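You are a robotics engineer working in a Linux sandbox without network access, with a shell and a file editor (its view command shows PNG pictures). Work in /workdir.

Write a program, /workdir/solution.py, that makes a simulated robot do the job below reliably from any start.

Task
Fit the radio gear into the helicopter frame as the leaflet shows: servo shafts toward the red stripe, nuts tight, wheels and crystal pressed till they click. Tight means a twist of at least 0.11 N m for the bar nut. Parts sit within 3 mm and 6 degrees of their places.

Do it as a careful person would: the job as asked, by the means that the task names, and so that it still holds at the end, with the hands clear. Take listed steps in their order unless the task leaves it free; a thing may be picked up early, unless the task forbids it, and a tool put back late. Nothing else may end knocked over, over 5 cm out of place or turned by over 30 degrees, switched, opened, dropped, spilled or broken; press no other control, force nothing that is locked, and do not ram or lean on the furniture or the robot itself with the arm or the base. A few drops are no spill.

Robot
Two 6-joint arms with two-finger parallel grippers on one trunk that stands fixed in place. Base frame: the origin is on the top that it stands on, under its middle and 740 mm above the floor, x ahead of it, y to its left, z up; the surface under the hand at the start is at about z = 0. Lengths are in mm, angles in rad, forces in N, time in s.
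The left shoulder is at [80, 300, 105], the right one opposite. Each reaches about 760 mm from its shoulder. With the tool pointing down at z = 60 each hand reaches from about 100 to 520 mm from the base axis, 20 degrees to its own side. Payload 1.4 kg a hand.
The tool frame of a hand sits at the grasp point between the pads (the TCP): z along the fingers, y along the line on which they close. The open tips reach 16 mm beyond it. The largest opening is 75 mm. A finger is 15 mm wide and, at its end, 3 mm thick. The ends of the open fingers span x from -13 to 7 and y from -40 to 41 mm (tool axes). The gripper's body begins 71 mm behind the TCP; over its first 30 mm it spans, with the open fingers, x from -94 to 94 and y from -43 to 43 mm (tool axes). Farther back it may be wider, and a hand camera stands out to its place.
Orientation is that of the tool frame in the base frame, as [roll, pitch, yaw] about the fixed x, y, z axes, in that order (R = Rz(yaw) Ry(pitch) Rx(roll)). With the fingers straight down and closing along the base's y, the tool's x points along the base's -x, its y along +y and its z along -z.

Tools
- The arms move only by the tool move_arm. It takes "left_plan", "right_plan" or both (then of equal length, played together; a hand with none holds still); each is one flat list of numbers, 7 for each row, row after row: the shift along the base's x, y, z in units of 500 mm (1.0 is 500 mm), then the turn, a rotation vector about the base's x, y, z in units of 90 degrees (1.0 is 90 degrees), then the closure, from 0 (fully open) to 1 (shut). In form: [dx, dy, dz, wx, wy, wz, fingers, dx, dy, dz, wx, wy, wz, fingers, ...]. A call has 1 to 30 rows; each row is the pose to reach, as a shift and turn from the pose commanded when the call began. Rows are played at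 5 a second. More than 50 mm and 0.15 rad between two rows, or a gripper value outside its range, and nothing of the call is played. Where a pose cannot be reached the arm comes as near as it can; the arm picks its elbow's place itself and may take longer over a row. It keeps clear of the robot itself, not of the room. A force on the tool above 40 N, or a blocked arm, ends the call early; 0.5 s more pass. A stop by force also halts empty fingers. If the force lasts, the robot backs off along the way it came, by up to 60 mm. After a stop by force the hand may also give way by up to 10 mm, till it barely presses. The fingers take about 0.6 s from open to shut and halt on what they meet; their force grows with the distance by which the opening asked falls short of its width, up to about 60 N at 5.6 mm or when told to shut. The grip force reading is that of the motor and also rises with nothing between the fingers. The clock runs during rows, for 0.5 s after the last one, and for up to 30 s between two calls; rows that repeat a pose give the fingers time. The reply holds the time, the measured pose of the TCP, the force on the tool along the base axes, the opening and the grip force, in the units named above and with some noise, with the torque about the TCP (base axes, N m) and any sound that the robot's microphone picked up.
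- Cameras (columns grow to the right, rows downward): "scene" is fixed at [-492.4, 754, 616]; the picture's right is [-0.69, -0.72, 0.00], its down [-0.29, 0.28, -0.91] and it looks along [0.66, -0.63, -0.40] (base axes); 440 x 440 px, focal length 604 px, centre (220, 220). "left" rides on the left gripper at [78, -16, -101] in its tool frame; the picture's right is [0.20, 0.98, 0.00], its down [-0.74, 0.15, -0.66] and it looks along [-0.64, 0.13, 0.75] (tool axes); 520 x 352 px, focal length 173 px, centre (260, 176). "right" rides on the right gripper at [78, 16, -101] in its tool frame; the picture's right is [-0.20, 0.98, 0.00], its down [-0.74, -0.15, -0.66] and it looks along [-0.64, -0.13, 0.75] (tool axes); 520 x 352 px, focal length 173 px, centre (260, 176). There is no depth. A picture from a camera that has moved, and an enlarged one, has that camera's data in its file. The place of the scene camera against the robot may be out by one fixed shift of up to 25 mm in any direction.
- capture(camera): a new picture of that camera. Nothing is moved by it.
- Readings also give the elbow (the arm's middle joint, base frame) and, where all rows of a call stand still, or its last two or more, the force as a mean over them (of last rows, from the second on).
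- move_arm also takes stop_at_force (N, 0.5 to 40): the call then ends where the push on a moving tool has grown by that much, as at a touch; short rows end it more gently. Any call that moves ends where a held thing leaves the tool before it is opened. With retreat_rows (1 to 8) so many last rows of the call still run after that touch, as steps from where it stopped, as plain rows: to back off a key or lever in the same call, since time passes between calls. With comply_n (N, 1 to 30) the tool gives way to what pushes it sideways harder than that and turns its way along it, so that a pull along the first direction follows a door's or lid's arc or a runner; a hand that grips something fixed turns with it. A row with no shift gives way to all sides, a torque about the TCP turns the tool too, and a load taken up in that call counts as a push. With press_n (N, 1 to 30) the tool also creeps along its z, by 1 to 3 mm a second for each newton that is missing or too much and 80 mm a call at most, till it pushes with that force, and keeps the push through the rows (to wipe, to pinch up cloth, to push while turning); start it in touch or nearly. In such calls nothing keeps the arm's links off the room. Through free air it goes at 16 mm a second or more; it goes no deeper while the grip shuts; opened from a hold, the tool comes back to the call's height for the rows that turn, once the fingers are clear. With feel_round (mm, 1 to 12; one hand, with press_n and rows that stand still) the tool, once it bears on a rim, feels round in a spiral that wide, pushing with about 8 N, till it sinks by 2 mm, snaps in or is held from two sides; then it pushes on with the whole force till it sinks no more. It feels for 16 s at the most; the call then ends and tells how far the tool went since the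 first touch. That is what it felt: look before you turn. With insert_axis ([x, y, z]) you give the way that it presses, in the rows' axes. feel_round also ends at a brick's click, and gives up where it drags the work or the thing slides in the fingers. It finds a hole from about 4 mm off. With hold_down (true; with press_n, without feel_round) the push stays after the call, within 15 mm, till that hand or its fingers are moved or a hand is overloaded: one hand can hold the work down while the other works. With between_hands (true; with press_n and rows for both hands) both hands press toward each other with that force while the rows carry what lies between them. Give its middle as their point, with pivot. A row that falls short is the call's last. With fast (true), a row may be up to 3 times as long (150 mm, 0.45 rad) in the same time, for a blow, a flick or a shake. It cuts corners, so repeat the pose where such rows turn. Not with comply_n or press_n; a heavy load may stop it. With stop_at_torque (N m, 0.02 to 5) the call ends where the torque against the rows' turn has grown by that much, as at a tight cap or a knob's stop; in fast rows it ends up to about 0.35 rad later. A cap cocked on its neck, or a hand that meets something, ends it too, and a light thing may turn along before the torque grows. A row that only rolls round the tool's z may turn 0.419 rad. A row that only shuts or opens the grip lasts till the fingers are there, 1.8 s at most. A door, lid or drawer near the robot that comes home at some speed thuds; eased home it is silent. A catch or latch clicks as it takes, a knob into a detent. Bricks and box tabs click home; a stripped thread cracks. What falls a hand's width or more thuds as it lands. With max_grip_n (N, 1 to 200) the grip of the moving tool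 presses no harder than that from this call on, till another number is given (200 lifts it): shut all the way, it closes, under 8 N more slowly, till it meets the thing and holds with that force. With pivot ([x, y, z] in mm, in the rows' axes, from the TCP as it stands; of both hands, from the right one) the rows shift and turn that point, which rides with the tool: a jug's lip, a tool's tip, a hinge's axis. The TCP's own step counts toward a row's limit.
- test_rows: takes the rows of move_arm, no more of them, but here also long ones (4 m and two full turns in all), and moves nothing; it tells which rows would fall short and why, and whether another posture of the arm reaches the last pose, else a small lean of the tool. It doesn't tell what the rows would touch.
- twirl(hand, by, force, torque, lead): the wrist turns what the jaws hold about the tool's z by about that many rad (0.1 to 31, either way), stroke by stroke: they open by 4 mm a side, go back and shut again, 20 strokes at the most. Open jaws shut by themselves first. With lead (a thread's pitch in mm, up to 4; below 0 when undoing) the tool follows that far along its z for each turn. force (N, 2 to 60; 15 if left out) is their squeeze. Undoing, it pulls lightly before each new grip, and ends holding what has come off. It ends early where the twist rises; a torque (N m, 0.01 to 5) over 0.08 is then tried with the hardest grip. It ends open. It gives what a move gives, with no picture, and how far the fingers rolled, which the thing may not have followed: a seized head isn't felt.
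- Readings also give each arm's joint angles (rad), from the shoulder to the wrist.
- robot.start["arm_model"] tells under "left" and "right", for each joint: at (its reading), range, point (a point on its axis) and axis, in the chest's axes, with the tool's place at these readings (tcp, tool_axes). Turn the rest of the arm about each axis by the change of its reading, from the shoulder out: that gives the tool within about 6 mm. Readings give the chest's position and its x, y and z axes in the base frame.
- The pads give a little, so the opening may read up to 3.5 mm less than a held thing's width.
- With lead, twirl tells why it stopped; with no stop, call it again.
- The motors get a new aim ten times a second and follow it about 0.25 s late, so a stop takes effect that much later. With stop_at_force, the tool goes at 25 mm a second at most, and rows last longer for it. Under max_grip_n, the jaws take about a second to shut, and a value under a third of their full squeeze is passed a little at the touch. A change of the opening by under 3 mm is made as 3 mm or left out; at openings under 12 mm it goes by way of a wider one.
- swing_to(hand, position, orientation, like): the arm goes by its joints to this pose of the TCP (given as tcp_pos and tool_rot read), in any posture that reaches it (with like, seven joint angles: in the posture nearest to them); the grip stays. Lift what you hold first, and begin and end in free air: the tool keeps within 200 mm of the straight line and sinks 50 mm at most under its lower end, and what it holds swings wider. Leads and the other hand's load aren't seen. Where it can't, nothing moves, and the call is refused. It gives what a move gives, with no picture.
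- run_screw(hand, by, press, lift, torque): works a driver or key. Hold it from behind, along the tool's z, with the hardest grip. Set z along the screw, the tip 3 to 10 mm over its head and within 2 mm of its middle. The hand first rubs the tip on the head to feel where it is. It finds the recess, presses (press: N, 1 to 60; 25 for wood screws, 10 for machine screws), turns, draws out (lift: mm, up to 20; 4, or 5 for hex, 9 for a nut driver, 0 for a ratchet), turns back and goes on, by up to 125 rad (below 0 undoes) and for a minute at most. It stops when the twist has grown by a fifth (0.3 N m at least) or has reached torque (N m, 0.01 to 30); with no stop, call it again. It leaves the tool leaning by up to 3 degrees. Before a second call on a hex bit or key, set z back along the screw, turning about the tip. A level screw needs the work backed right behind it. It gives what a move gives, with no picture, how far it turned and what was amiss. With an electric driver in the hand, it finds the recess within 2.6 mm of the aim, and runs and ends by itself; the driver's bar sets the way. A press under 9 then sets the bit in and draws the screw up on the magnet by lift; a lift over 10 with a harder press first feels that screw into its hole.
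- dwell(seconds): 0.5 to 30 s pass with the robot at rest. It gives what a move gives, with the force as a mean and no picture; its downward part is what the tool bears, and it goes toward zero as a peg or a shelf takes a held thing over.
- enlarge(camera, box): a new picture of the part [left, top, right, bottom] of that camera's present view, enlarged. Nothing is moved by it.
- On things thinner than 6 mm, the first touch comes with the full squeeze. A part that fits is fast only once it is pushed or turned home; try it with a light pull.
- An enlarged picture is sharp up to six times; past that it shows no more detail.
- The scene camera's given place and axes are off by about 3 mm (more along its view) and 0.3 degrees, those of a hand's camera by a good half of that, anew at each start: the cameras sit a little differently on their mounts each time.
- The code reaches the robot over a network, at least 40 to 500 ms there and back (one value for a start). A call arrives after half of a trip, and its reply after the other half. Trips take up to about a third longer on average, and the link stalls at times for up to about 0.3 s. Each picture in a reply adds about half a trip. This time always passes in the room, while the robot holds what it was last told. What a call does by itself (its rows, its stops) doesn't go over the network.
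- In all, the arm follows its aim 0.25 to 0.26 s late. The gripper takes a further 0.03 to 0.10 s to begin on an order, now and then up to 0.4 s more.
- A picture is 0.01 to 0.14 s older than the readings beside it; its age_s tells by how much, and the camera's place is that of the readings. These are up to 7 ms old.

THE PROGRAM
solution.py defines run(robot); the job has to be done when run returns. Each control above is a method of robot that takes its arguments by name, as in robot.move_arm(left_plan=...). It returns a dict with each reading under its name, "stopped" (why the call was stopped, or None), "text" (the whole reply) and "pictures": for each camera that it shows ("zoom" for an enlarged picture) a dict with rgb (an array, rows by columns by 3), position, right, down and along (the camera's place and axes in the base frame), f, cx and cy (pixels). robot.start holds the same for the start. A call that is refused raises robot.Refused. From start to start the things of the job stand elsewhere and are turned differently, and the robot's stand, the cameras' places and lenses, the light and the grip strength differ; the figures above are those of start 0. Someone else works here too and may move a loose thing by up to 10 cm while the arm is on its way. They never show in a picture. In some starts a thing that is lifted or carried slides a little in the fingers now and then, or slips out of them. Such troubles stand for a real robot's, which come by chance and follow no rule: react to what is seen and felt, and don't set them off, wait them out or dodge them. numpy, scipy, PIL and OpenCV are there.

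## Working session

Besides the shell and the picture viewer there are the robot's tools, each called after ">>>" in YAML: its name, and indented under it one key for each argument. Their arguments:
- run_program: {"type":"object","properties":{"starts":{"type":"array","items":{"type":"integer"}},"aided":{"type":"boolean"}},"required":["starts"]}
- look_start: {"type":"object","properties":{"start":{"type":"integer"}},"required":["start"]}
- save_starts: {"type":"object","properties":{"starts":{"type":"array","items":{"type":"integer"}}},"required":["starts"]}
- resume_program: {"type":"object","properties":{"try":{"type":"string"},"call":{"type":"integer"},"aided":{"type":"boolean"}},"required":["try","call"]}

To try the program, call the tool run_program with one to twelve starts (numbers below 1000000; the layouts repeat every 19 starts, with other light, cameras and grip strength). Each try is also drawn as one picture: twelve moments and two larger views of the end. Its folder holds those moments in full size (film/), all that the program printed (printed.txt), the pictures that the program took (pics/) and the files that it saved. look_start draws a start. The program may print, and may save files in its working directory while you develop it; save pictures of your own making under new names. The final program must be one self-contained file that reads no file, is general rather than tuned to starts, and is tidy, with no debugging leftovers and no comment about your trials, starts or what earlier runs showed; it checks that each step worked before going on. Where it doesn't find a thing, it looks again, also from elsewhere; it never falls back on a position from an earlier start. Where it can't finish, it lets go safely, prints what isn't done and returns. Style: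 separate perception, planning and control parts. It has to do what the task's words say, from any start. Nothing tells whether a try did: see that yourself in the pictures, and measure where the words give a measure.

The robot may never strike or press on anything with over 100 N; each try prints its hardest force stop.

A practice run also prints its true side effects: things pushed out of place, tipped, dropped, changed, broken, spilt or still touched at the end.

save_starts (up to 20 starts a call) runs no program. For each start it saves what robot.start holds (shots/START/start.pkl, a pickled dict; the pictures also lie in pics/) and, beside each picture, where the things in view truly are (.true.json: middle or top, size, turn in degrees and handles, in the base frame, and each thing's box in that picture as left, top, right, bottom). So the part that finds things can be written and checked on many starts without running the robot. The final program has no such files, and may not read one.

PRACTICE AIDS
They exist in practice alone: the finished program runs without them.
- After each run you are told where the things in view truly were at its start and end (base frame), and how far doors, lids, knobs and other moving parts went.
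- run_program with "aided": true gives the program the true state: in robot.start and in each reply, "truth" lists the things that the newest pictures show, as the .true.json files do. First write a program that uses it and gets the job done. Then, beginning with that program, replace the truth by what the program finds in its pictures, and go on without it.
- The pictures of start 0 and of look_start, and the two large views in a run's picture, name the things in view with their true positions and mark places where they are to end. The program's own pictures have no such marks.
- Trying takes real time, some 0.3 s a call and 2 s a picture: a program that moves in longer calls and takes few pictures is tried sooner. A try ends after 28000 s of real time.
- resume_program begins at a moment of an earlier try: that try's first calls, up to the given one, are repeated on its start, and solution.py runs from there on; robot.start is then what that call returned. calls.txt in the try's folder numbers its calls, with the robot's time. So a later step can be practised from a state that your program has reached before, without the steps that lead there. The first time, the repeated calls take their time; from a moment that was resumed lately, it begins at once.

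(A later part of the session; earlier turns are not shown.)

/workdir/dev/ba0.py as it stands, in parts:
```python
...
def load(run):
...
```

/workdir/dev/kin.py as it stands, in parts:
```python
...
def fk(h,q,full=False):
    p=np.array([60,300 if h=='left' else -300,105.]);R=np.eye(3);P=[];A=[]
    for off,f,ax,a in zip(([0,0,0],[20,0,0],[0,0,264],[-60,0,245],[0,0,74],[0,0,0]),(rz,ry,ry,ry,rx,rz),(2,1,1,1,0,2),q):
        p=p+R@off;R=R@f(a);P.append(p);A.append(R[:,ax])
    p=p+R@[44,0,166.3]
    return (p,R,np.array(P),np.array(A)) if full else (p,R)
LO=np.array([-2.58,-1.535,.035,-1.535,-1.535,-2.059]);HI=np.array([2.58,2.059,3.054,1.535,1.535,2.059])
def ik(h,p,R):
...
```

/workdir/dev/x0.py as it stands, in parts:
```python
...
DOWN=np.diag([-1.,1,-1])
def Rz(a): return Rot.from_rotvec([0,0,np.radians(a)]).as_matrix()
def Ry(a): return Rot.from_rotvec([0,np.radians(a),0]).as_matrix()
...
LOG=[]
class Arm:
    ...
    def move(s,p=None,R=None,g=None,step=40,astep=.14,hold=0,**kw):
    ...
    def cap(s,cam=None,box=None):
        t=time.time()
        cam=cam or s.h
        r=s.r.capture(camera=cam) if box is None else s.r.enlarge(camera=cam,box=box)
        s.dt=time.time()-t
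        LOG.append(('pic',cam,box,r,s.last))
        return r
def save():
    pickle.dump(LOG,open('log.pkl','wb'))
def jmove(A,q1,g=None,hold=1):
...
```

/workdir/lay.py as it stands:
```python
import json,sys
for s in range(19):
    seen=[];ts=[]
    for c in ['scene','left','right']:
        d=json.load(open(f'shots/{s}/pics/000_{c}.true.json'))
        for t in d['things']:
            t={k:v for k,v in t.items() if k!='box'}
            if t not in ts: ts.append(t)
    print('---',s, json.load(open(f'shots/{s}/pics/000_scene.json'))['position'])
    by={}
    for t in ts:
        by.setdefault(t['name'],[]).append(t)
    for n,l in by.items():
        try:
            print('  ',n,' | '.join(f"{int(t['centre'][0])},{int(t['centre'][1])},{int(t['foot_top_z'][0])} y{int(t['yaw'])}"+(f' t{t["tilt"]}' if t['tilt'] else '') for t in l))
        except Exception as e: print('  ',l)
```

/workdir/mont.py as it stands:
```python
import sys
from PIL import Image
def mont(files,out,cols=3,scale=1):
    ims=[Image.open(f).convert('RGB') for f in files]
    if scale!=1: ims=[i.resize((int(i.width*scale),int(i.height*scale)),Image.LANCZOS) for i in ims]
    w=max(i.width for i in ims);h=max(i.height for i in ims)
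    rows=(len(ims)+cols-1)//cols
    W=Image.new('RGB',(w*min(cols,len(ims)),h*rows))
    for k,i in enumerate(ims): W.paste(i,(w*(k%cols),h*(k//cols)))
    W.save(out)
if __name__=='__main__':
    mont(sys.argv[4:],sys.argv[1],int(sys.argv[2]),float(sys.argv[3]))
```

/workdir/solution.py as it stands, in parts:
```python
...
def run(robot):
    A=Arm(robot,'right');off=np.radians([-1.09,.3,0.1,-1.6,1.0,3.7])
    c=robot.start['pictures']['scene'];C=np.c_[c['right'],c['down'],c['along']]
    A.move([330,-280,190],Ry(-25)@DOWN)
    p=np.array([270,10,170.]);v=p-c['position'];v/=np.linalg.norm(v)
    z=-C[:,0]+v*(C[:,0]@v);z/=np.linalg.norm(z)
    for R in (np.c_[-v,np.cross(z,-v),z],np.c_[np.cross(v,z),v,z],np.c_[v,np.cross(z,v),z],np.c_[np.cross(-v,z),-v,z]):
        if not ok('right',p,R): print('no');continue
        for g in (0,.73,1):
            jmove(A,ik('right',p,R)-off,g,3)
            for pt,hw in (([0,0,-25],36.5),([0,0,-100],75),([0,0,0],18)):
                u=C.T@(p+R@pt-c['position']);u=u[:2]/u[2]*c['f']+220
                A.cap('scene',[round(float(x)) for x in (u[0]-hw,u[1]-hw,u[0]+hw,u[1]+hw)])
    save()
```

View /workdir/pics/a.png

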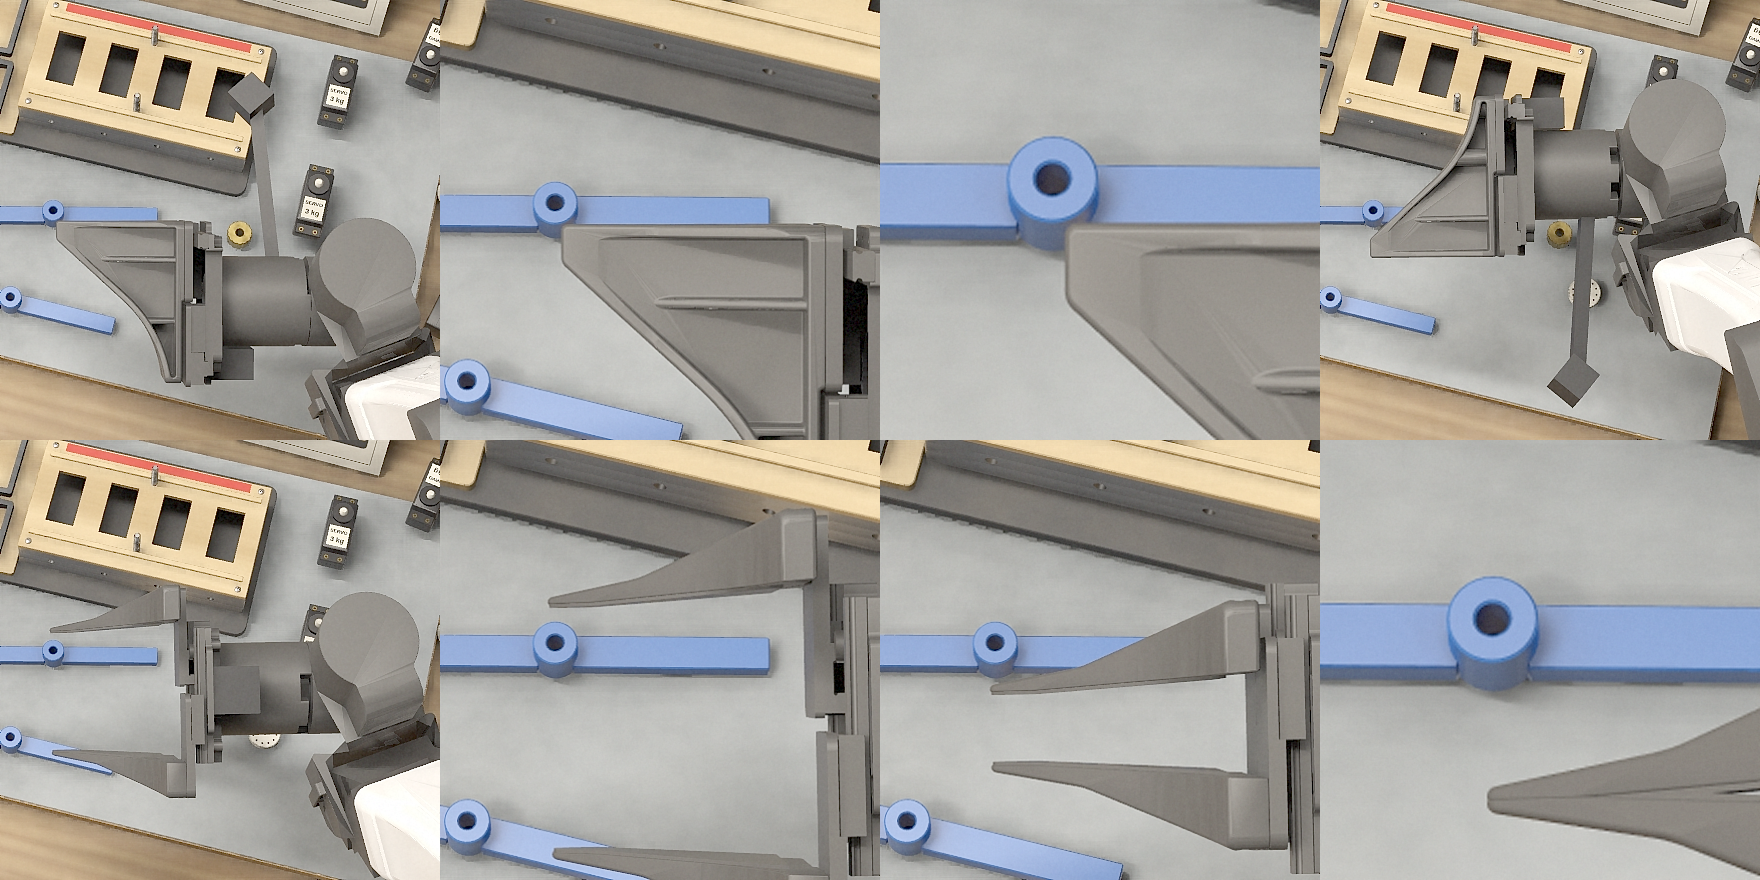

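```bash
cd /workdir; cat > dev/look0.py <<'E'
def mount(h):
    s=1 if h=='right' else -1
    return Rot.from_matrix(np.c_[[-.203*s,.979,0],[-.738,-.153*s,-.657],[-.643,-.133*s,.754]]).as_matrix(),np.array([77.6,16.1*s,-101.2])
HULL=np.array([[7,40,16],[7,-40,16],[-97,63,-53],[-97,-63,-53],[100,30,-95],[100,-30,-95],[7,63,-55],[7,-63,-55]])
def lowest(h,q):
    p,R=fk(h,q);P=HULL@R.T+p;return P[:,2].min(),P[:,0].max()
def plan_look(h,q0,T,D,xmax,zmin,pref=None,els=(90,75,60,45)):
    mR,mp=mount(h);best=[]
    for u,v in ((260,90),(260,50),(200,90),(320,90)):
        d=np.array([(u-260)/173,(v-176)/173,1]);d/=np.linalg.norm(d)
        B=Rot.align_vectors([[0,0,1]],[d])[0].as_matrix()
        for el in els:
            for az in ([0] if el==90 else range(0,360,30)):
                for ro in range(0,360,20):
                    V=Rz(az)@Ry(90+el)@Rz(ro);R=V@B@mR.T;p=T-V[:,2]*D-R@mp
                    q=ik(h,p,R)
                    if q is None or (q<LO+.1).any() or (q>HI-.1).any(): continue
                    best.append(((90-el)/15+np.abs(q-q0).max()*.5+(abs(u-260)+abs(v-90))/100+(pref(q) if pref else 0),len(best),q))
    for c,_,q in sorted(best):
        L=np.array([lowest(h,q0+(q-q0)*t) for t in np.linspace(.1,1,10)])
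        if L[:,0].min()>zmin and L[:,1].max()<xmax: return q
E
python3 - <<'E'
import json
T={}
for s in range(19):
    f={0:(380,68),1:(380,68),10:(430,268),13:(430,268),11:(430,118),16:(430,168),17:(380,168)}.get(s,(430,68))
    T[s]=(f,json.load(open(f'/workdir/shots/{s}/pics/000_scene.json'))['position'])
open('/workdir/dev/tab.py','w').write('TAB='+repr(T)+'\n')
E
cat dev/x0.py dev/kin.py dev/look0.py dev/tab.py > solution.py; cat >> solution.py <<'E'
def run(robot):
    (fx,fy),_=min(TAB.values(),key=lambda t:np.linalg.norm(np.array(t[1])-robot.start['pictures']['scene']['position']))
    arms={h:Arm(robot,h) for h in ('right','left')}
    park={h:ik(h,np.array([260,s*380,220.]),Rz(s*20)@Ry(-35)@DOWN) for h,s in (('right',-1),('left',1))}
    for h,A in arms.items():
        A.move([350,A.cp[1],190],Ry(-25)@DOWN);jmove(A,park[h])
    cnt={}
    for h,A in arms.items():
        s=1 if h=='left' else -1
        jobs=[('first',[400,s*100,30],330,None)]
        jobs+=[('cal',[fx,fy,40],D,(lambda q,r=r:abs(q[5]-r)*3)) for D,r in ((330,-1.5),(280,0),(300,1.5))]
        grid=[(fx+dx,fy+dy) for k,dy in enumerate((-250,-50,180)) for dx in ((20,-140,-310),(-310,-140))[k%2]]
        jobs+=[('survey',[x,y,10],300,None) for x,y in grid if (y>40)==(s>0)]
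        for k,(tag,T,D,pref) in enumerate(jobs):
            q=plan_look(h,ik(h,A.cp,A.cR),np.array(T,float),D,fx+85,135,pref)
            if q is None: print('none',h,tag,T);continue
            jmove(A,q,(0,.8)[k%2],2);LOG.append(('tag',tag,T))
            r=A.cap();A.cap(box=[20,0,280,176]);A.cap(box=[240,0,500,176])
            if k<4 or k>=len(jobs)-2: A.cap(box=[180,110,350,225])
            for t in r['truth']:
                if 'box' not in t or 'size' not in t or max(t['size'])>160 or t['name'] in('red tape gun',): continue
                b=t['box'];key=tuple(t['centre']);c=r['pictures'][h]
                if b[1]<2 or b[3]>145 or b[0]<2 or b[2]>518 or cnt.get(key,0)>=2 or np.linalg.norm(c['position']-t['centre'])>350: continue
                w=max(87,(b[2]-b[0])*1.3,(b[3]-b[1])*1.9);hh=w*352/520
                x=np.clip((b[0]+b[2]-w)/2,0,520-w);y=np.clip((b[1]+b[3]-hh)/2,0,352-hh)
                A.cap(box=[round(float(v)) for v in (x,y,x+w,y+hh)]);cnt[key]=cnt.get(key,0)+1;LOG.append(('aim',t))
        jmove(A,park[h],0)
    save()
E
```

```text
(no output)
```

>>> run_program:
  starts: [1,2,5,7,9,10,11,12,13,15,16,17]
  aided: true

```text
start 1: the program ran to its end; ended at 96 s after 77 calls; force stops 0; side effects: none; picture: runs/007_start1/film.png
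truly, at the start (base frame, mm): servo middle [430.0, -131.0, 34.0], turned -7.0 degrees; servo middle [380.0, -187.0, 34.0], turned 165.0 degrees; servo middle [300.0, -130.0, 34.0], turned 26.0 degrees; servo middle [320.0, -192.0, 34.0], turned -90.0 degrees; clamp bar middle [255.0, 63.0, 20.0], turned -90.0 degrees; clamp bar middle [164.0, 120.0, 20.0], turned -127.0 degrees; flight battery middle [144.0, -2.0, 22.0], turned -101.0 degrees; silver gyro middle [410.0, 278.0, 29.0], turned -90.0 degrees; red receiver middle [313.0, 280.0, 23.0], turned 145.0 degrees; bar nut middle [267.0, -68.0, 18.0], turned 65.0 degrees; bar nut middle [143.0, -95.0, 8.0], turned 82.0 degrees; servo wheel middle [257.0, -215.0, 17.0], turned -112.0 degrees; servo wheel middle [250.0, -167.0, 17.0], turned -90.0 degrees; servo wheel middle [-17.0, -108.0, 5.0], turned -33.0 degrees; servo wheel middle [179.0, -201.0, 17.0], turned 38.0 degrees; receiver crystal middle [283.0, 26.0, 15.0], turned -135.0 degrees
truly, at the end (base frame, mm): servo middle [430.0, -131.0, 34.0], turned -7.0 degrees; servo middle [380.0, -187.0, 34.0], turned 165.0 degrees; servo middle [300.0, -130.0, 34.0], turned 26.0 degrees; servo middle [320.0, -192.0, 34.0], turned -90.0 degrees; clamp bar middle [255.0, 63.0, 20.0], turned -90.0 degrees; clamp bar middle [164.0, 120.0, 20.0], turned -127.0 degrees; flight battery middle [144.0, -2.0, 22.0], turned -101.0 degrees; silver gyro middle [410.0, 278.0, 29.0], turned -90.0 degrees; red receiver middle [313.0, 280.0, 23.0], turned 145.0 degrees; bar nut middle [267.0, -68.0, 18.0], turned 65.0 degrees; bar nut middle [143.0, -95.0, 8.0], turned 82.0 degrees; servo wheel middle [257.0, -215.0, 17.0], turned -112.0 degrees; servo wheel middle [250.0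, -167.0, 17.0], turned -90.0 degrees; servo wheel middle [-17.0, -108.0, 5.0], turned -33.0 degrees; servo wheel middle [179.0, -201.0, 17.0], turned 38.0 degrees; receiver crystal middle [283.0, 26.0, 15.0], turned -135.0 degrees
none right survey [70, -182, 10]
none left survey [70, 248, 10]

start 2: the program ran to its end; ended at 70 s after 76 calls; force stops 0; side effects: none; picture: runs/007_start2/film.png
truly, at the start (base frame, mm): servo middle [477.0, -147.0, 34.0], turned 86.0 degrees; servo middle [301.0, -55.0, 34.0], turned 167.0 degrees; servo middle [370.0, -132.0, 34.0], turned -90.0 degrees; servo middle [292.0, -250.0, 10.0], turned 121.0 degrees; clamp bar middle [305.0, 63.0, 20.0], turned -90.0 degrees; clamp bar middle [177.0, 118.0, 8.0], turned -101.0 degrees; flight battery middle [226.0, 319.0, 27.0], turned 30.0 degrees; silver gyro middle [473.0, 266.0, 29.0], turned -155.0 degrees; red receiver middle [339.0, 212.0, 23.0], turned 2.0 degrees; bar nut middle [344.0, -38.0, 18.0], turned -101.0 degrees; bar nut middle [277.0, 166.0, 18.0], turned -70.0 degrees; servo wheel middle [300.0, -167.0, 17.0], turned -90.0 degrees; receiver crystal middle [334.0, 134.0, 15.0], turned 35.0 degrees; orange t-shirt middle [307.0, -376.0, 37.0], its own corners (two of the hem, then the upper outer ends) [[327.0, -431.0, 3.0], [290.0, -377.0, 1.0], [324.0, -284.0, 1.0], [357.0, -355.0, 1.0]], the middle of its top edge [324.0, -337.0, 53.0], 17% lying open; red tape gun middle [324.0, 459.0, 29.0], turned 2.0 degrees; helicopter frame middle [430.0, 68.0, 45.0], turned -90.0 degrees
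truly, at the end (base frame, mm): servo middle [477.0, -147.0, 34.0], turned 86.0 degrees; servo middle [301.0, -55.0, 34.0], turned 167.0 degrees; servo middle [370.0, -132.0, 34.0], turned -90.0 degrees; servo middle [292.0, -250.0, 10.0], turned 121.0 degrees; clamp bar middle [305.0, 63.0, 20.0], turned -90.0 degrees; clamp bar middle [177.0, 118.0, 8.0], turned -101.0 degrees; flight battery middle [226.0, 319.0, 27.0], turned 30.0 degrees; silver gyro middle [473.0, 266.0, 29.0], turned -155.0 degrees; red receiver middle [339.0, 212.0, 23.0], turned 2.0 degrees; bar nut middle [344.0, -38.0, 18.0], turned -101.0 degrees; bar nut middle [277.0, 166.0, 18.0], turned -70.0 degrees; servo wheel middle [300.0, -167.0, 17.0], turned -90.0 degrees; servo wheel middle [133.0, -2.0, 5.0], turned -116.0 degrees; receiver crystal middle [334.0, 134.0, 15.0], turned 35.0 degrees; orange t-shirt middle [307.0, -376.0, 37.0], its own corners (two of the hem, then the upper outer ends) [[327.0, -431.0, 3.0], [290.0, -377.0, 1.0], [324.0, -284.0, 1.0], [357.0, -355.0, 1.0]], the middle of its top edge [324.0, -337.0, 53.0], 17% lying open; red tape gun middle [324.0, 459.0, 29.0], turned 2.0 degrees
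none right survey [120, -182, 10]
none left survey [120, 248, 10]

start 5: the program ran to its end; ended at 100 s after 76 calls; force stops 0; side effects: none; picture: runs/007_start5/film.png
truly, at the start (base frame, mm): servo middle [460.0, -132.0, 34.0], turned -90.0 degrees; servo middle [507.0, -193.0, 34.0], turned 80.0 degrees; servo middle [370.0, -132.0, 34.0], turned -90.0 degrees; servo middle [320.0, -254.0, 10.0], turned -152.0 degrees; clamp bar middle [321.0, 50.0, 20.0], turned 104.0 degrees; clamp bar middle [250.0, 63.0, 20.0], turned -90.0 degrees; flight battery middle [227.0, 282.0, 27.0], turned 117.0 degrees; silver gyro middle [471.0, 269.0, 29.0], turned -128.0 degrees; red receiver middle [329.0, 244.0, 23.0], turned 28.0 degrees; bar nut middle [339.0, -85.0, 18.0], turned 25.0 degrees; bar nut middle [142.0, -12.0, 6.0], turned -150.0 degrees; servo wheel middle [300.0, -112.0, 17.0], turned -90.0 degrees; servo wheel middle [412.0, -229.0, 7.0], turned 96.0 degrees; servo wheel middle [168.0, -222.0, 5.0], turned -147.0 degrees; servo wheel middle [159.0, -104.0, 5.0], turned -117.0 degrees; receiver crystal middle [344.0, 170.0, 15.0], turned 115.0 degrees
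truly, at the end (base frame, mm): servo middle [460.0, -132.0, 34.0], turned -90.0 degrees; servo middle [507.0, -193.0, 34.0], turned 80.0 degrees; servo middle [370.0, -132.0, 34.0], turned -90.0 degrees; servo middle [320.0, -254.0, 10.0], turned -152.0 degrees; clamp bar middle [321.0, 50.0, 20.0], turned 104.0 degrees; clamp bar middle [250.0, 63.0, 20.0], turned -90.0 degrees; flight battery middle [227.0, 282.0, 27.0], turned 117.0 degrees; silver gyro middle [471.0, 269.0, 29.0], turned -128.0 degrees; red receiver middle [329.0, 244.0, 23.0], turned 28.0 degrees; bar nut middle [339.0, -85.0, 18.0], turned 25.0 degrees; bar nut middle [142.0, -12.0, 6.0], turned -150.0 degrees; servo wheel middle [300.0, -112.0, 17.0], turned -90.0 degrees; servo wheel middle [412.0, -229.0, 7.0], turned 96.0 degrees; servo wheel middle [168.0, -222.0, 5.0], turned -147.0 degrees; servo wheel middle [159.0, -104.0, 5.0], turned -117.0 degrees; receiver crystal middle [344.0, 170.0, 15.0], turned 115.0 degrees
none right survey [120, -182, 10]
none left survey [120, 248, 10]

start 7: the program ran to its end; ended at 68 s after 76 calls; force stops 0; side effects: none; picture: runs/007_start7/film.png
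truly, at the start (base frame, mm): servo middle [414.0, -148.0, 34.0], turned 77.0 degrees; servo middle [460.0, -192.0, 34.0], turned -90.0 degrees; servo middle [342.0, -137.0, 34.0], turned 10.0 degrees; servo middle [370.0, -192.0, 34.0], turned -90.0 degrees; clamp bar middle [341.0, 63.0, 20.0], turned -94.0 degrees; clamp bar middle [199.0, 257.0, 15.0], turned 83.0 degrees; flight battery middle [280.0, 244.0, 27.0], turned -91.0 degrees; silver gyro middle [460.0, 278.0, 29.0], turned -90.0 degrees; red receiver middle [375.0, 268.0, 23.0], turned -90.0 degrees; bar nut middle [305.0, -57.0, 18.0], turned -90.0 degrees; bar nut middle [216.0, 19.0, 18.0], turned 25.0 degrees; servo wheel middle [312.0, -209.0, 17.0], turned 37.0 degrees; servo wheel middle [297.0, -95.0, 17.0], turned -111.0 degrees; servo wheel middle [204.0, -90.0, 10.0], turned 89.0 degrees; servo wheel middle [121.0, -72.0, 5.0], turned -3.0 degrees; receiver crystal middle [340.0, 210.0, 15.0], turned 98.0 degrees
truly, at the end (base frame, mm): servo middle [414.0, -148.0, 34.0], turned 77.0 degrees; servo middle [460.0, -192.0, 34.0], turned -90.0 degrees; servo middle [342.0, -137.0, 34.0], turned 10.0 degrees; servo middle [370.0, -192.0, 34.0], turned -90.0 degrees; clamp bar middle [341.0, 63.0, 20.0], turned -94.0 degrees; clamp bar middle [199.0, 257.0, 15.0], turned 83.0 degrees; flight battery middle [280.0, 244.0, 27.0], turned -91.0 degrees; silver gyro middle [460.0, 278.0, 29.0], turned -90.0 degrees; red receiver middle [375.0, 268.0, 23.0], turned -90.0 degrees; bar nut middle [305.0, -57.0, 18.0], turned -90.0 degrees; servo wheel middle [297.0, -95.0, 17.0], turned -111.0 degrees; servo wheel middle [121.0, -72.0, 5.0], turned -3.0 degrees; receiver crystal middle [340.0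, 210.0, 15.0], turned 98.0 degrees; orange t-shirt middle [307.0, -376.0, 37.0], its own corners (two of the hem, then the upper outer ends) [[327.0, -431.0, 3.0], [290.0, -377.0, 1.0], [325.0, -284.0, 1.0], [357.0, -355.0, 1.0]], the middle of its top edge [324.0, -337.0, 53.0], 17% lying open; red tape gun middle [324.0, 459.0, 29.0], turned 2.0 degrees; blue lead middle [275.0, -545.0, 3.0]
none right survey [120, -182, 10]
none left survey [120, 248, 10]

start 9: the program ran to its end; ended at 109 s after 76 calls; force stops 0; side effects: none; picture: runs/007_start9/film.png
truly, at the start (base frame, mm): servo middle [460.0, -132.0, 34.0], turned -90.0 degrees; servo middle [448.0, -218.0, 34.0], turned 42.0 degrees; servo middle [370.0, -132.0, 34.0], turned -90.0 degrees; servo middle [374.0, -253.0, 10.0], turned -62.0 degrees; clamp bar middle [305.0, 63.0, 20.0], turned -90.0 degrees; clamp bar middle [206.0, 92.0, 19.0], turned 138.0 degrees; flight battery middle [212.0, 344.0, 27.0], turned -38.0 degrees; silver gyro middle [489.0, 275.0, 29.0], turned 0.0 degrees; red receiver middle [352.0, 262.0, 23.0], turned -150.0 degrees; bar nut middle [305.0, -57.0, 18.0], turned -90.0 degrees; servo wheel middle [300.0, -112.0, 17.0], turned -90.0 degrees; servo wheel middle [288.0, -227.0, 10.0], turned 165.0 degrees; servo wheel middle [152.0, 8.0, 5.0], turned 84.0 degrees; servo wheel middle [205.0, -50.0, 11.0], turned 90.0 degrees; receiver crystal middle [418.0, -102.0, 15.0], turned 156.0 degrees; orange t-shirt middle [307.0, -376.0, 37.0], its own corners (two of the hem, then the upper outer ends) [[327.0, -431.0, 3.0], [290.0, -377.0, 1.0], [325.0, -284.0, 1.0], [357.0, -355.0, 1.0]], the middle of its top edge [324.0, -337.0, 53.0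], 17% lying open
truly, at the end (base frame, mm): servo middle [460.0, -132.0, 34.0], turned -90.0 degrees; servo middle [448.0, -218.0, 34.0], turned 42.0 degrees; servo middle [374.0, -253.0, 10.0], turned -62.0 degrees; clamp bar middle [305.0, 63.0, 20.0], turned -90.0 degrees; clamp bar middle [206.0, 92.0, 19.0], turned 138.0 degrees; flight battery middle [212.0, 344.0, 27.0], turned -38.0 degrees; silver gyro middle [489.0, 275.0, 29.0], turned 0.0 degrees; red receiver middle [352.0, 262.0, 23.0], turned -150.0 degrees; bar nut middle [305.0, -57.0, 18.0], turned -90.0 degrees; servo wheel middle [300.0, -112.0, 17.0], turned -90.0 degrees; servo wheel middle [288.0, -227.0, 10.0], turned 165.0 degrees; servo wheel middle [152.0, 8.0, 5.0], turned 84.0 degrees; servo wheel middle [205.0, -50.0, 11.0], turned 90.0 degrees; orange t-shirt middle [307.0, -376.0, 37.0], its own corners (two of the hem, then the upper outer ends) [[327.0, -431.0, 3.0], [290.0, -377.0, 1.0], [325.0, -284.0, 1.0], [357.0, -355.0, 1.0]], the middle of its top edge [324.0, -337.0, 53.0], 17% lying open; red tape gun middle [324.0, 459.0, 29.0], turned 2.0 degrees; blue lead middle [275.0, -545.0, 3.0]
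none right survey [120, -182, 10]
none left survey [120, 248, 10]

start 10: the program ran to its end; ended at 84 s after 82 calls; force stops 0; side effects: none; picture: runs/007_start10/film.png
truly, at the start (base frame, mm): servo middle [460.0, 68.0, 34.0], turned -90.0 degrees; servo middle [494.0, 16.0, 34.0], turned -170.0 degrees; servo middle [370.0, 68.0, 34.0], turned -90.0 degrees; servo middle [425.0, -6.0, 34.0], turned 49.0 degrees; clamp bar middle [305.0, 263.0, 20.0], turned -90.0 degrees; clamp bar middle [181.0, 331.0, 15.0], turned 121.0 degrees; flight battery middle [212.0, 482.0, 27.0], turned 12.0 degrees; silver gyro middle [487.0, 473.0, 29.0], turned 135.0 degrees; red receiver middle [375.0, 468.0, 23.0], turned -90.0 degrees; bar nut middle [340.0, 141.0, 18.0], turned -157.0 degrees; bar nut middle [200.0, 98.0, 10.0], turned -60.0 degrees; servo wheel middle [297.0, 154.0, 17.0], turned -7.0 degrees; servo wheel middle [300.0, 33.0, 17.0], turned -90.0 degrees; servo wheel middle [158.0, 203.0, 5.0], turned -24.0 degrees; receiver crystal middle [310.0, 375.0, 15.0], turned -1.0 degrees; helicopter frame middle [430.0, 268.0, 45.0], turned -90.0 degrees
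truly, at the end (base frame, mm): servo middle [460.0, 68.0, 34.0], turned -90.0 degrees; servo middle [494.0, 16.0, 34.0], turned -170.0 degrees; servo middle [370.0, 68.0, 34.0], turned -90.0 degrees; servo middle [425.0, -6.0, 34.0], turned 49.0 degrees; clamp bar middle [305.0, 263.0, 20.0], turned -90.0 degrees; clamp bar middle [181.0, 331.0, 15.0], turned 121.0 degrees; flight battery middle [212.0, 482.0, 27.0], turned 12.0 degrees; silver gyro middle [487.0, 473.0, 29.0], turned 135.0 degrees; red receiver middle [375.0, 468.0, 23.0], turned -90.0 degrees; bar nut middle [340.0, 141.0, 18.0], turned -157.0 degrees; bar nut middle [200.0, 98.0, 10.0], turned -60.0 degrees; servo wheel middle [297.0, 154.0, 17.0], turned -7.0 degrees; servo wheel middle [300.0, 33.0, 17.0], turned -90.0 degrees; servo wheel middle [204.0, 2.0, 10.0], turned -2.0 degrees; servo wheel middle [158.0, 203.0, 5.0], turned -24.0 degrees; receiver crystal middle [310.0, 375.0, 15.0], turned -1.0 degrees
none left survey [120, 218, 10]

start 11: the program ran to its end; ended at 73 s after 80 calls; force stops 0; side effects: none; picture: runs/007_start11/film.png
truly, at the start (base frame, mm): servo middle [460.0, -82.0, 34.0], turned -90.0 degrees; servo middle [480.0, -122.0, 34.0], turned 105.0 degrees; servo middle [370.0, -82.0, 34.0], turned -90.0 degrees; servo middle [399.0, -157.0, 34.0], turned 24.0 degrees; clamp bar middle [305.0, 113.0, 20.0], turned -90.0 degrees; clamp bar middle [189.0, 230.0, 8.0], turned 98.0 degrees; flight battery middle [174.0, 102.0, 15.0], turned 168.0 degrees; silver gyro middle [460.0, 328.0, 29.0], turned -90.0 degrees; red receiver middle [375.0, 318.0, 23.0], turned -90.0 degrees; bar nut middle [335.0, -14.0, 18.0], turned -72.0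 degrees; bar nut middle [120.0, 60.0, 6.0], turned 158.0 degrees; servo wheel middle [300.0, -62.0, 17.0], turned -90.0 degrees; servo wheel middle [300.0, -117.0, 17.0], turned -90.0 degrees; servo wheel middle [217.0, -34.0, 17.0], turned -107.0 degrees; servo wheel middle [96.0, 4.0, 5.0], turned -166.0 degrees; receiver crystal middle [350.0, 98.0, 15.0], turned -66.0 degrees
truly, at the end (base frame, mm): servo middle [460.0, -82.0, 34.0], turned -90.0 degrees; servo middle [480.0, -122.0, 34.0], turned 105.0 degrees; servo middle [370.0, -82.0, 34.0], turned -90.0 degrees; servo middle [399.0, -157.0, 34.0], turned 24.0 degrees; clamp bar middle [305.0, 113.0, 20.0], turned -90.0 degrees; clamp bar middle [189.0, 230.0, 8.0], turned 98.0 degrees; flight battery middle [174.0, 102.0, 15.0], turned 168.0 degrees; silver gyro middle [460.0, 328.0, 29.0], turned -90.0 degrees; red receiver middle [375.0, 318.0, 23.0], turned -90.0 degrees; bar nut middle [335.0, -14.0, 18.0], turned -72.0 degrees; bar nut middle [120.0, 60.0, 6.0], turned 158.0 degrees; servo wheel middle [300.0, -62.0, 17.0], turned -90.0 degrees; servo wheel middle [300.0, -117.0, 17.0], turned -90.0 degrees; servo wheel middle [217.0, -34.0, 17.0], turned -107.0 degrees; servo wheel middle [96.0, 4.0, 5.0], turned -166.0 degrees; receiver crystal middle [350.0, 98.0, 15.0], turned -66.0 degrees
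none left survey [120, 298, 10]

start 12: the program ran to its end; ended at 77 s after 76 calls; force stops 0; side effects: none; picture: runs/007_start12/film.png
truly, at the start (base frame, mm): servo middle [432.0, -138.0, 34.0], turned -9.0 degrees; servo middle [536.0, -191.0, 10.0], turned -149.0 degrees; servo middle [394.0, -130.0, 34.0], turned -3.0 degrees; servo middle [384.0, -219.0, 34.0], turned 104.0 degrees; clamp bar middle [305.0, 63.0, 20.0], turned -90.0 degrees; clamp bar middle [245.0, 118.0, 20.0], turned 66.0 degrees; flight battery middle [227.0, 304.0, 27.0], turned -89.0 degrees; silver gyro middle [437.0, 288.0, 29.0], turned -16.0 degrees; red receiver middle [375.0, 268.0, 23.0], turned -90.0 degrees; bar nut middle [349.0, -139.0, 18.0], turned -139.0 degrees; bar nut middle [167.0, -62.0, 6.0], turned 60.0 degrees; servo wheel middle [295.0, -39.0, 17.0], turned 101.0 degrees; servo wheel middle [447.0, -206.0, 17.0], turned -2.0 degrees; servo wheel middle [126.0, -120.0, 5.0], turned -168.0 degrees; servo wheel middle [237.0, -1.0, 17.0], turned -16.0 degrees; receiver crystal middle [337.0, 36.0, 15.0], turned -167.0 degrees
truly, at the end (base frame, mm): servo middle [432.0, -138.0, 34.0], turned -9.0 degrees; servo middle [536.0, -191.0, 10.0], turned -149.0 degrees; servo middle [394.0, -130.0, 34.0], turned -3.0 degrees; servo middle [384.0, -219.0, 34.0], turned 104.0 degrees; clamp bar middle [305.0, 63.0, 20.0], turned -90.0 degrees; clamp bar middle [245.0, 118.0, 20.0], turned 66.0 degrees; flight battery middle [227.0, 304.0, 27.0], turned -89.0 degrees; silver gyro middle [437.0, 288.0, 29.0], turned -16.0 degrees; red receiver middle [375.0, 268.0, 23.0], turned -90.0 degrees; bar nut middle [349.0, -139.0,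 18.0], turned -139.0 degrees; bar nut middle [167.0, -62.0, 6.0], turned 60.0 degrees; servo wheel middle [295.0, -39.0, 17.0], turned 101.0 degrees; servo wheel middle [447.0, -206.0, 17.0], turned -2.0 degrees; servo wheel middle [126.0, -120.0, 5.0], turned -168.0 degrees; servo wheel middle [237.0, -1.0, 17.0], turned -16.0 degrees; receiver crystal middle [337.0, 36.0, 15.0], turned -167.0 degrees
none right survey [120, -182, 10]
none left survey [120, 248, 10]

start 13: the program ran to its end; ended at 77 s after 82 calls; force stops 0; side effects: none; picture: runs/007_start13/film.png
truly, at the start (base frame, mm): servo middle [460.0, 68.0, 34.0], turned -90.0 degrees; servo middle [500.0, 28.0, 34.0], turned -97.0 degrees; servo middle [370.0, 68.0, 34.0], turned -90.0 degrees; servo middle [352.0, -62.0, 10.0], turned 131.0 degrees; clamp bar middle [305.0, 263.0, 20.0], turned -90.0 degrees; clamp bar middle [187.0, 420.0, 17.0], turned -172.0 degrees; flight battery middle [244.0, 511.0, 27.0], turned -112.0 degrees; silver gyro middle [473.0, 457.0, 29.0], turned 4.0 degrees; red receiver middle [357.0, 474.0, 23.0], turned 108.0 degrees; bar nut middle [330.0, 163.0, 18.0], turned 1.0 degrees; bar nut middle [280.0, 366.0, 18.0], turned 145.0 degrees; servo wheel middle [300.0, 88.0, 17.0], turned -90.0 degrees; servo wheel middle [150.0, -8.0, 5.0], turned -46.0 degrees; servo wheel middle [58.0, 163.0, 5.0], turned 53.0 degrees; receiver crystal middle [325.0, 421.0, 15.0], turned -121.0 degrees; helicopter frame middle [430.0, 268.0, 45.0], turned -90.0 degrees
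truly, at the end (base frame, mm): servo middle [460.0, 68.0, 34.0], turned -90.0 degrees; servo middle [500.0, 28.0, 34.0], turned -97.0 degrees; servo middle [370.0, 68.0, 34.0], turned -90.0 degrees; servo middle [352.0, -62.0, 10.0], turned 131.0 degrees; clamp bar middle [305.0, 263.0, 20.0], turned -90.0 degrees; clamp bar middle [187.0, 420.0, 17.0], turned -172.0 degrees; flight battery middle [244.0, 511.0, 27.0], turned -112.0 degrees; silver gyro middle [473.0, 457.0, 29.0], turned 4.0 degrees; red receiver middle [357.0, 474.0, 23.0], turned 108.0 degrees; bar nut middle [330.0, 163.0, 18.0], turned 1.0 degrees; bar nut middle [280.0, 366.0, 18.0], turned 145.0 degrees; servo wheel middle [300.0, 88.0, 17.0], turned -90.0 degrees; servo wheel middle [58.0, 163.0, 5.0], turned 53.0 degrees; receiver crystal middle [325.0, 421.0, 15.0], turned -121.0 degrees; blue lead middle [275.0, -345.0, 3.0]; blue plug middle [379.0, -375.0, 7.0], turned -90.0 degrees
none left survey [120, 218, 10]

start 15: the program ran to its end; ended at 71 s after 76 calls; force stops 0; side effects: none; picture: runs/007_start15/film.png
truly, at the start (base frame, mm): servo middle [485.0, -126.0, 34.0], turned 172.0 degrees; servo middle [460.0, -192.0, 34.0], turned -90.0 degrees; servo middle [345.0, 126.0, 34.0], turned -179.0 degrees; servo middle [368.0, -239.0, 27.0], turned -5.0 degrees; clamp bar middle [305.0, 63.0, 20.0], turned -90.0 degrees; clamp bar middle [226.0, 105.0, 20.0], turned 90.0 degrees; flight battery middle [280.0, 326.0, 27.0], turned -1.0 degrees; silver gyro middle [460.0, 278.0, 29.0], turned -90.0 degrees; red receiver middle [368.0, 281.0, 23.0], turned 29.0 degrees; bar nut middle [365.0, -111.0, 18.0], turned -74.0 degrees; bar nut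 middle [131.0, -42.0, 6.0], turned 176.0 degrees; servo wheel middle [354.0, -158.0, 17.0], turned 52.0 degrees; servo wheel middle [300.0, -167.0, 17.0], turned -90.0 degrees; servo wheel middle [187.0, -60.0, 5.0], turned -35.0 degrees; servo wheel middle [166.0, 19.0, 5.0], turned -136.0 degrees; receiver crystal middle [325.0, -110.0, 15.0], turned -146.0 degrees
truly, at the end (base frame, mm): servo middle [485.0, -126.0, 34.0], turned 172.0 degrees; servo middle [460.0, -192.0, 34.0], turned -90.0 degrees; servo middle [345.0, 126.0, 34.0], turned -179.0 degrees; servo middle [368.0, -239.0, 27.0], turned -5.0 degrees; clamp bar middle [305.0, 63.0, 20.0], turned -90.0 degrees; clamp bar middle [226.0, 105.0, 20.0], turned 90.0 degrees; flight battery middle [280.0, 326.0, 27.0], turned -1.0 degrees; silver gyro middle [460.0, 278.0, 29.0], turned -90.0 degrees; red receiver middle [368.0, 281.0, 23.0], turned 29.0 degrees; bar nut middle [365.0, -111.0, 18.0], turned -74.0 degrees; bar nut middle [131.0, -42.0, 6.0], turned 176.0 degrees; servo wheel middle [354.0, -158.0, 17.0], turned 52.0 degrees; servo wheel middle [300.0, -167.0, 17.0], turned -90.0 degrees; servo wheel middle [187.0, -60.0, 5.0], turned -35.0 degrees; servo wheel middle [166.0, 19.0, 5.0], turned -136.0 degrees; receiver crystal middle [325.0, -110.0, 15.0], turned -146.0 degrees
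none right survey [120, -182, 10]
none left survey [120, 248, 10]

start 16: the program ran to its end; ended at 72 s after 80 calls; force stops 0; side effects: none; picture: runs/007_start16/film.png
truly, at the start (base frame, mm): servo middle [460.0, -32.0, 34.0], turned -90.0 degrees; servo middle [413.0, -108.0, 34.0], turned -16.0 degrees; servo middle [370.0, -32.0, 34.0], turned -90.0 degrees; servo middle [357.0, -120.0, 34.0], turned 1.0 degrees; clamp bar middle [305.0, 163.0, 20.0], turned -90.0 degrees; flight battery middle [280.0, 373.0, 27.0], turned -90.0 degrees; silver gyro middle [476.0, 358.0, 29.0], turned -59.0 degrees; red receiver middle [400.0, 361.0, 23.0], turned 163.0 degrees; bar nut middle [344.0, 61.0, 18.0], turned 76.0 degrees; bar nut middle [217.0, -9.0, 18.0], turned 17.0 degrees; servo wheel middle [142.0, 62.0, 5.0], turned -131.0 degrees; servo wheel middle [179.0, -101.0, 5.0], turned -167.0 degrees; receiver crystal middle [356.0, 349.0, 15.0], turned 142.0 degrees; orange t-shirt middle [307.0, -276.0, 37.0], its own corners (two of the hem, then the upper outer ends) [[327.0, -331.0, 3.0], [290.0, -277.0, 1.0], [325.0, -184.0, 1.0], [357.0, -255.0, 1.0]], the middle of its top edge [324.0, -237.0, 53.0], 17% lying open; helicopter frame middle [430.0, 168.0, 45.0], turned -90.0 degrees; radio board middle [360.0, 168.0, 9.0], turned -90.0 degrees
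truly, at the end (base frame, mm): servo middle [460.0, -32.0, 34.0], turned -90.0 degrees; servo middle [413.0, -108.0, 34.0], turned -16.0 degrees; servo middle [370.0, -32.0, 34.0], turned -90.0 degrees; servo middle [357.0, -120.0, 34.0], turned 1.0 degrees; clamp bar middle [305.0, 163.0, 20.0], turned -90.0 degrees; clamp bar middle [189.0, 169.0, 17.0], turned 142.0 degrees; flight battery middle [280.0, 373.0, 27.0], turned -90.0 degrees; silver gyro middle [476.0, 358.0, 29.0], turned -59.0 degrees; red receiver middle [400.0, 361.0, 23.0], turned 163.0 degrees; bar nut middle [344.0, 61.0, 18.0], turned 76.0 degrees; servo wheel middle [300.0, -12.0, 17.0], turned -90.0 degrees; servo wheel middle [142.0, 62.0, 5.0], turned -131.0 degrees; servo wheel middle [179.0, -101.0, 5.0], turned -167.0 degrees; receiver crystal middle [356.0, 349.0, 15.0], turned 142.0 degrees; orange t-shirt middle [307.0, -276.0, 37.0], its own corners (two of the hem, then the upper outer ends) [[327.0, -331.0, 3.0], [290.0, -277.0, 1.0], [325.0, -184.0, 1.0], [357.0, -255.0, 1.0]], the middle of its top edge [324.0, -237.0, 53.0], 17% lying open; blue lead middle [275.0, -445.0, 3.0]
none left survey [120, 348, 10]

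start 17: the program ran to its end; ended at 107 s after 80 calls; force stops 0; side effects: none; picture: runs/007_start17/film.png
truly, at the start (base frame, mm): servo middle [390.0, -32.0, 34.0], turned -51.0 degrees; servo middle [426.0, -106.0, 34.0], turned -10.0 degrees; servo middle [320.0, -32.0, 34.0], turned -90.0 degrees; servo middle [327.0, -147.0, 10.0], turned -153.0 degrees; clamp bar middle [255.0, 163.0, 20.0], turned -90.0 degrees; clamp bar middle [150.0, 244.0, 17.0], turned 73.0 degrees; flight battery middle [195.0, 379.0, 27.0], turned 165.0 degrees; silver gyro middle [410.0, 378.0, 29.0], turned -90.0 degrees; red receiver middle [336.0, 370.0, 23.0], turned 62.0 degrees; bar nut middle [277.0, 43.0, 18.0], turned 179.0 degrees; bar nut middle [230.0, 279.0, 18.0], turned 167.0 degrees; servo wheel middle [250.0, -12.0, 17.0], turned -90.0 degrees; servo wheel middle [250.0, -67.0, 17.0], turned -90.0 degrees; servo wheel middle [100.0, 67.0, 5.0], turned -173.0 degrees; servo wheel middle [227.0, 30.0, 17.0], turned -44.0 degrees; receiver crystal middle [284.0, 117.0, 15.0], turned 59.0 degrees
truly, at the end (base frame, mm): servo middle [390.0, -32.0, 34.0], turned -51.0 degrees; servo middle [426.0, -106.0, 34.0], turned -10.0 degrees; servo middle [320.0, -32.0, 34.0], turned -90.0 degrees; servo middle [327.0, -147.0, 10.0], turned -153.0 degrees; clamp bar middle [255.0, 163.0, 20.0], turned -90.0 degrees; clamp bar middle [150.0, 244.0, 17.0], turned 73.0 degrees; flight battery middle [195.0, 379.0, 27.0], turned 165.0 degrees; silver gyro middle [410.0, 378.0, 29.0], turned -90.0 degrees; red receiver middle [336.0, 370.0, 23.0], turned 62.0 degrees; bar nut middle [230.0, 279.0, 18.0], turned 167.0 degrees; servo wheel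 middle [100.0, 67.0, 5.0], turned -173.0 degrees; servo wheel middle [227.0, 30.0, 17.0], turned -44.0 degrees; receiver crystal middle [284.0, 117.0, 15.0], turned 59.0 degrees; orange t-shirt middle [257.0, -276.0, 37.0], its own corners (two of the hem, then the upper outer ends) [[277.0, -331.0, 3.0], [240.0, -277.0, 1.0], [275.0, -184.0, 1.0], [307.0, -255.0, 1.0]], the middle of its top edge [274.0, -237.0, 53.0], 17% lying open; blue lead middle [225.0, -445.0, 3.0]; blue plug middle [329.0, -415.0, 7.0], turned -90.0 degrees
none left survey [70, 348, 10]
```

```bash
cd /workdir
cat > dev/t.py <<'E'
import pickle,numpy as np,cv2,glob
ims=[]
for s,names in ((16,['servo wheel']),(2,['clamp bar','servo']),(1,['bar nut']),(9,['servo wheel']),(12,['servo']),(11,['flight battery']),(10,['bar nut']),(13,['servo'])):
    L=pickle.load(open(f'runs/007_start{s}/log.pkl','rb'))
    for a,b in zip(L,L[1:]):
        if b[0]=='aim' and b[1]['name'] in names and b[1]['tilt']>0: ims.append(a[3]['pictures']['zoom']['rgb'][:,60:460]);print(s,b[1]['name'],b[1]['tilt'],end='; ')
ims=ims[:12]
while len(ims)%4: ims.append(ims[0]*0)
cv2.imwrite('pics/a.png',np.vstack([np.hstack(ims[i:i+4]) for i in range(0,len(ims),4)])[...,::-1])
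E
python3 dev/t.py
```

```text
Traceback (most recent call last):
  File "/workdir/dev/t.py", line 9, in <module>
    cv2.imwrite('pics/a.png',np.vstack([np.hstack(ims[i:i+4]) for i in range(0,len(ims),4)])[...,::-1])
                             ~~~~~~~~~^^^^^^^^^^^^^^^^^^^^^^^^^^^^^^^^^^^^^^^^^^^^^^^^^^^^^^
ValueError: need at least one array to concatenate
```

View /workdir/pics/a.png

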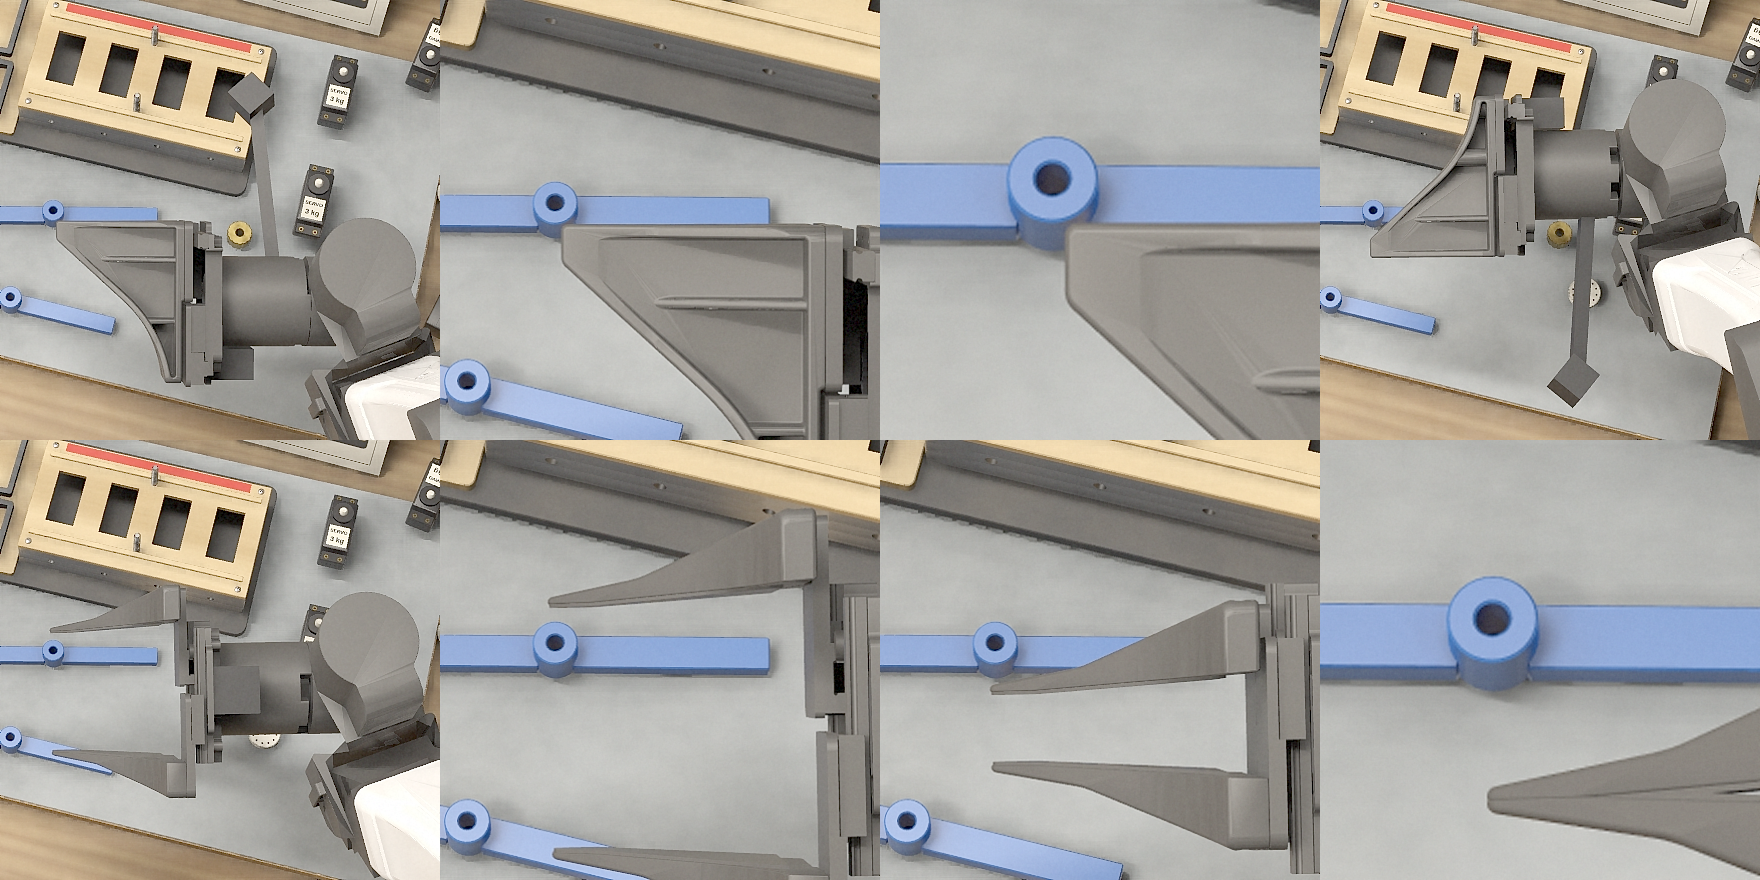

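```bash
cd /workdir; cat > dev/ds.py <<'E'
import pickle,numpy as np,cv2,glob
def load(run):
    L=pickle.load(open(f'/workdir/runs/{run}/log.pkl','rb'));V=[];moves=[]
    for e in L:
        if e[0]=='move': moves.append(e)
        elif e[0]=='tag': V.append(dict(tag=e[1],T=e[2],h=moves[-1][1],r=moves[-1][5],pics=[],truth=[],moves=moves));moves=[]
        elif e[0]=='pic':
            V[-1]['pics'].append(list(e[3]['pictures'].values())[0]);V[-1]['truth']+=[t for t in e[3].get('truth',[]) if t not in V[-1]['truth']]
    return V
def tile(ims,cols,out='/workdir/pics/a.png',scale=1):
    h=max(i.shape[0] for i in ims);w=max(i.shape[1] for i in ims)
    W=np.zeros((h*((len(ims)+cols-1)//cols),w*min(cols,len(ims)),3),np.uint8)
    for k,i in enumerate(ims):
        if i.ndim==2: i=i[...,None]
        W[h*(k//cols):h*(k//cols)+i.shape[0],w*(k%cols):w*(k%cols)+i.shape[1]]=i
    if scale!=1: W=cv2.resize(W,None,fx=scale,fy=scale,interpolation=cv2.INTER_AREA)
    cv2.imwrite(out,W[...,::-1])
E
cat > dev/t.py <<'E'
from ds import *
ims=[]
for s,ks in ((16,(0,2,5,7)),(1,(4,5,9,12)),(13,(4,5,10,13))):
    V=load(f'007_start{s}')
    for k in ks:
        v=V[k];ims.append(np.hstack([v['pics'][1]['rgb'][:,:480],v['pics'][2]['rgb'][:,40:]]))
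tile(ims,2,scale=.8)
E
python3 dev/t.py
```

```text
(no output)
```

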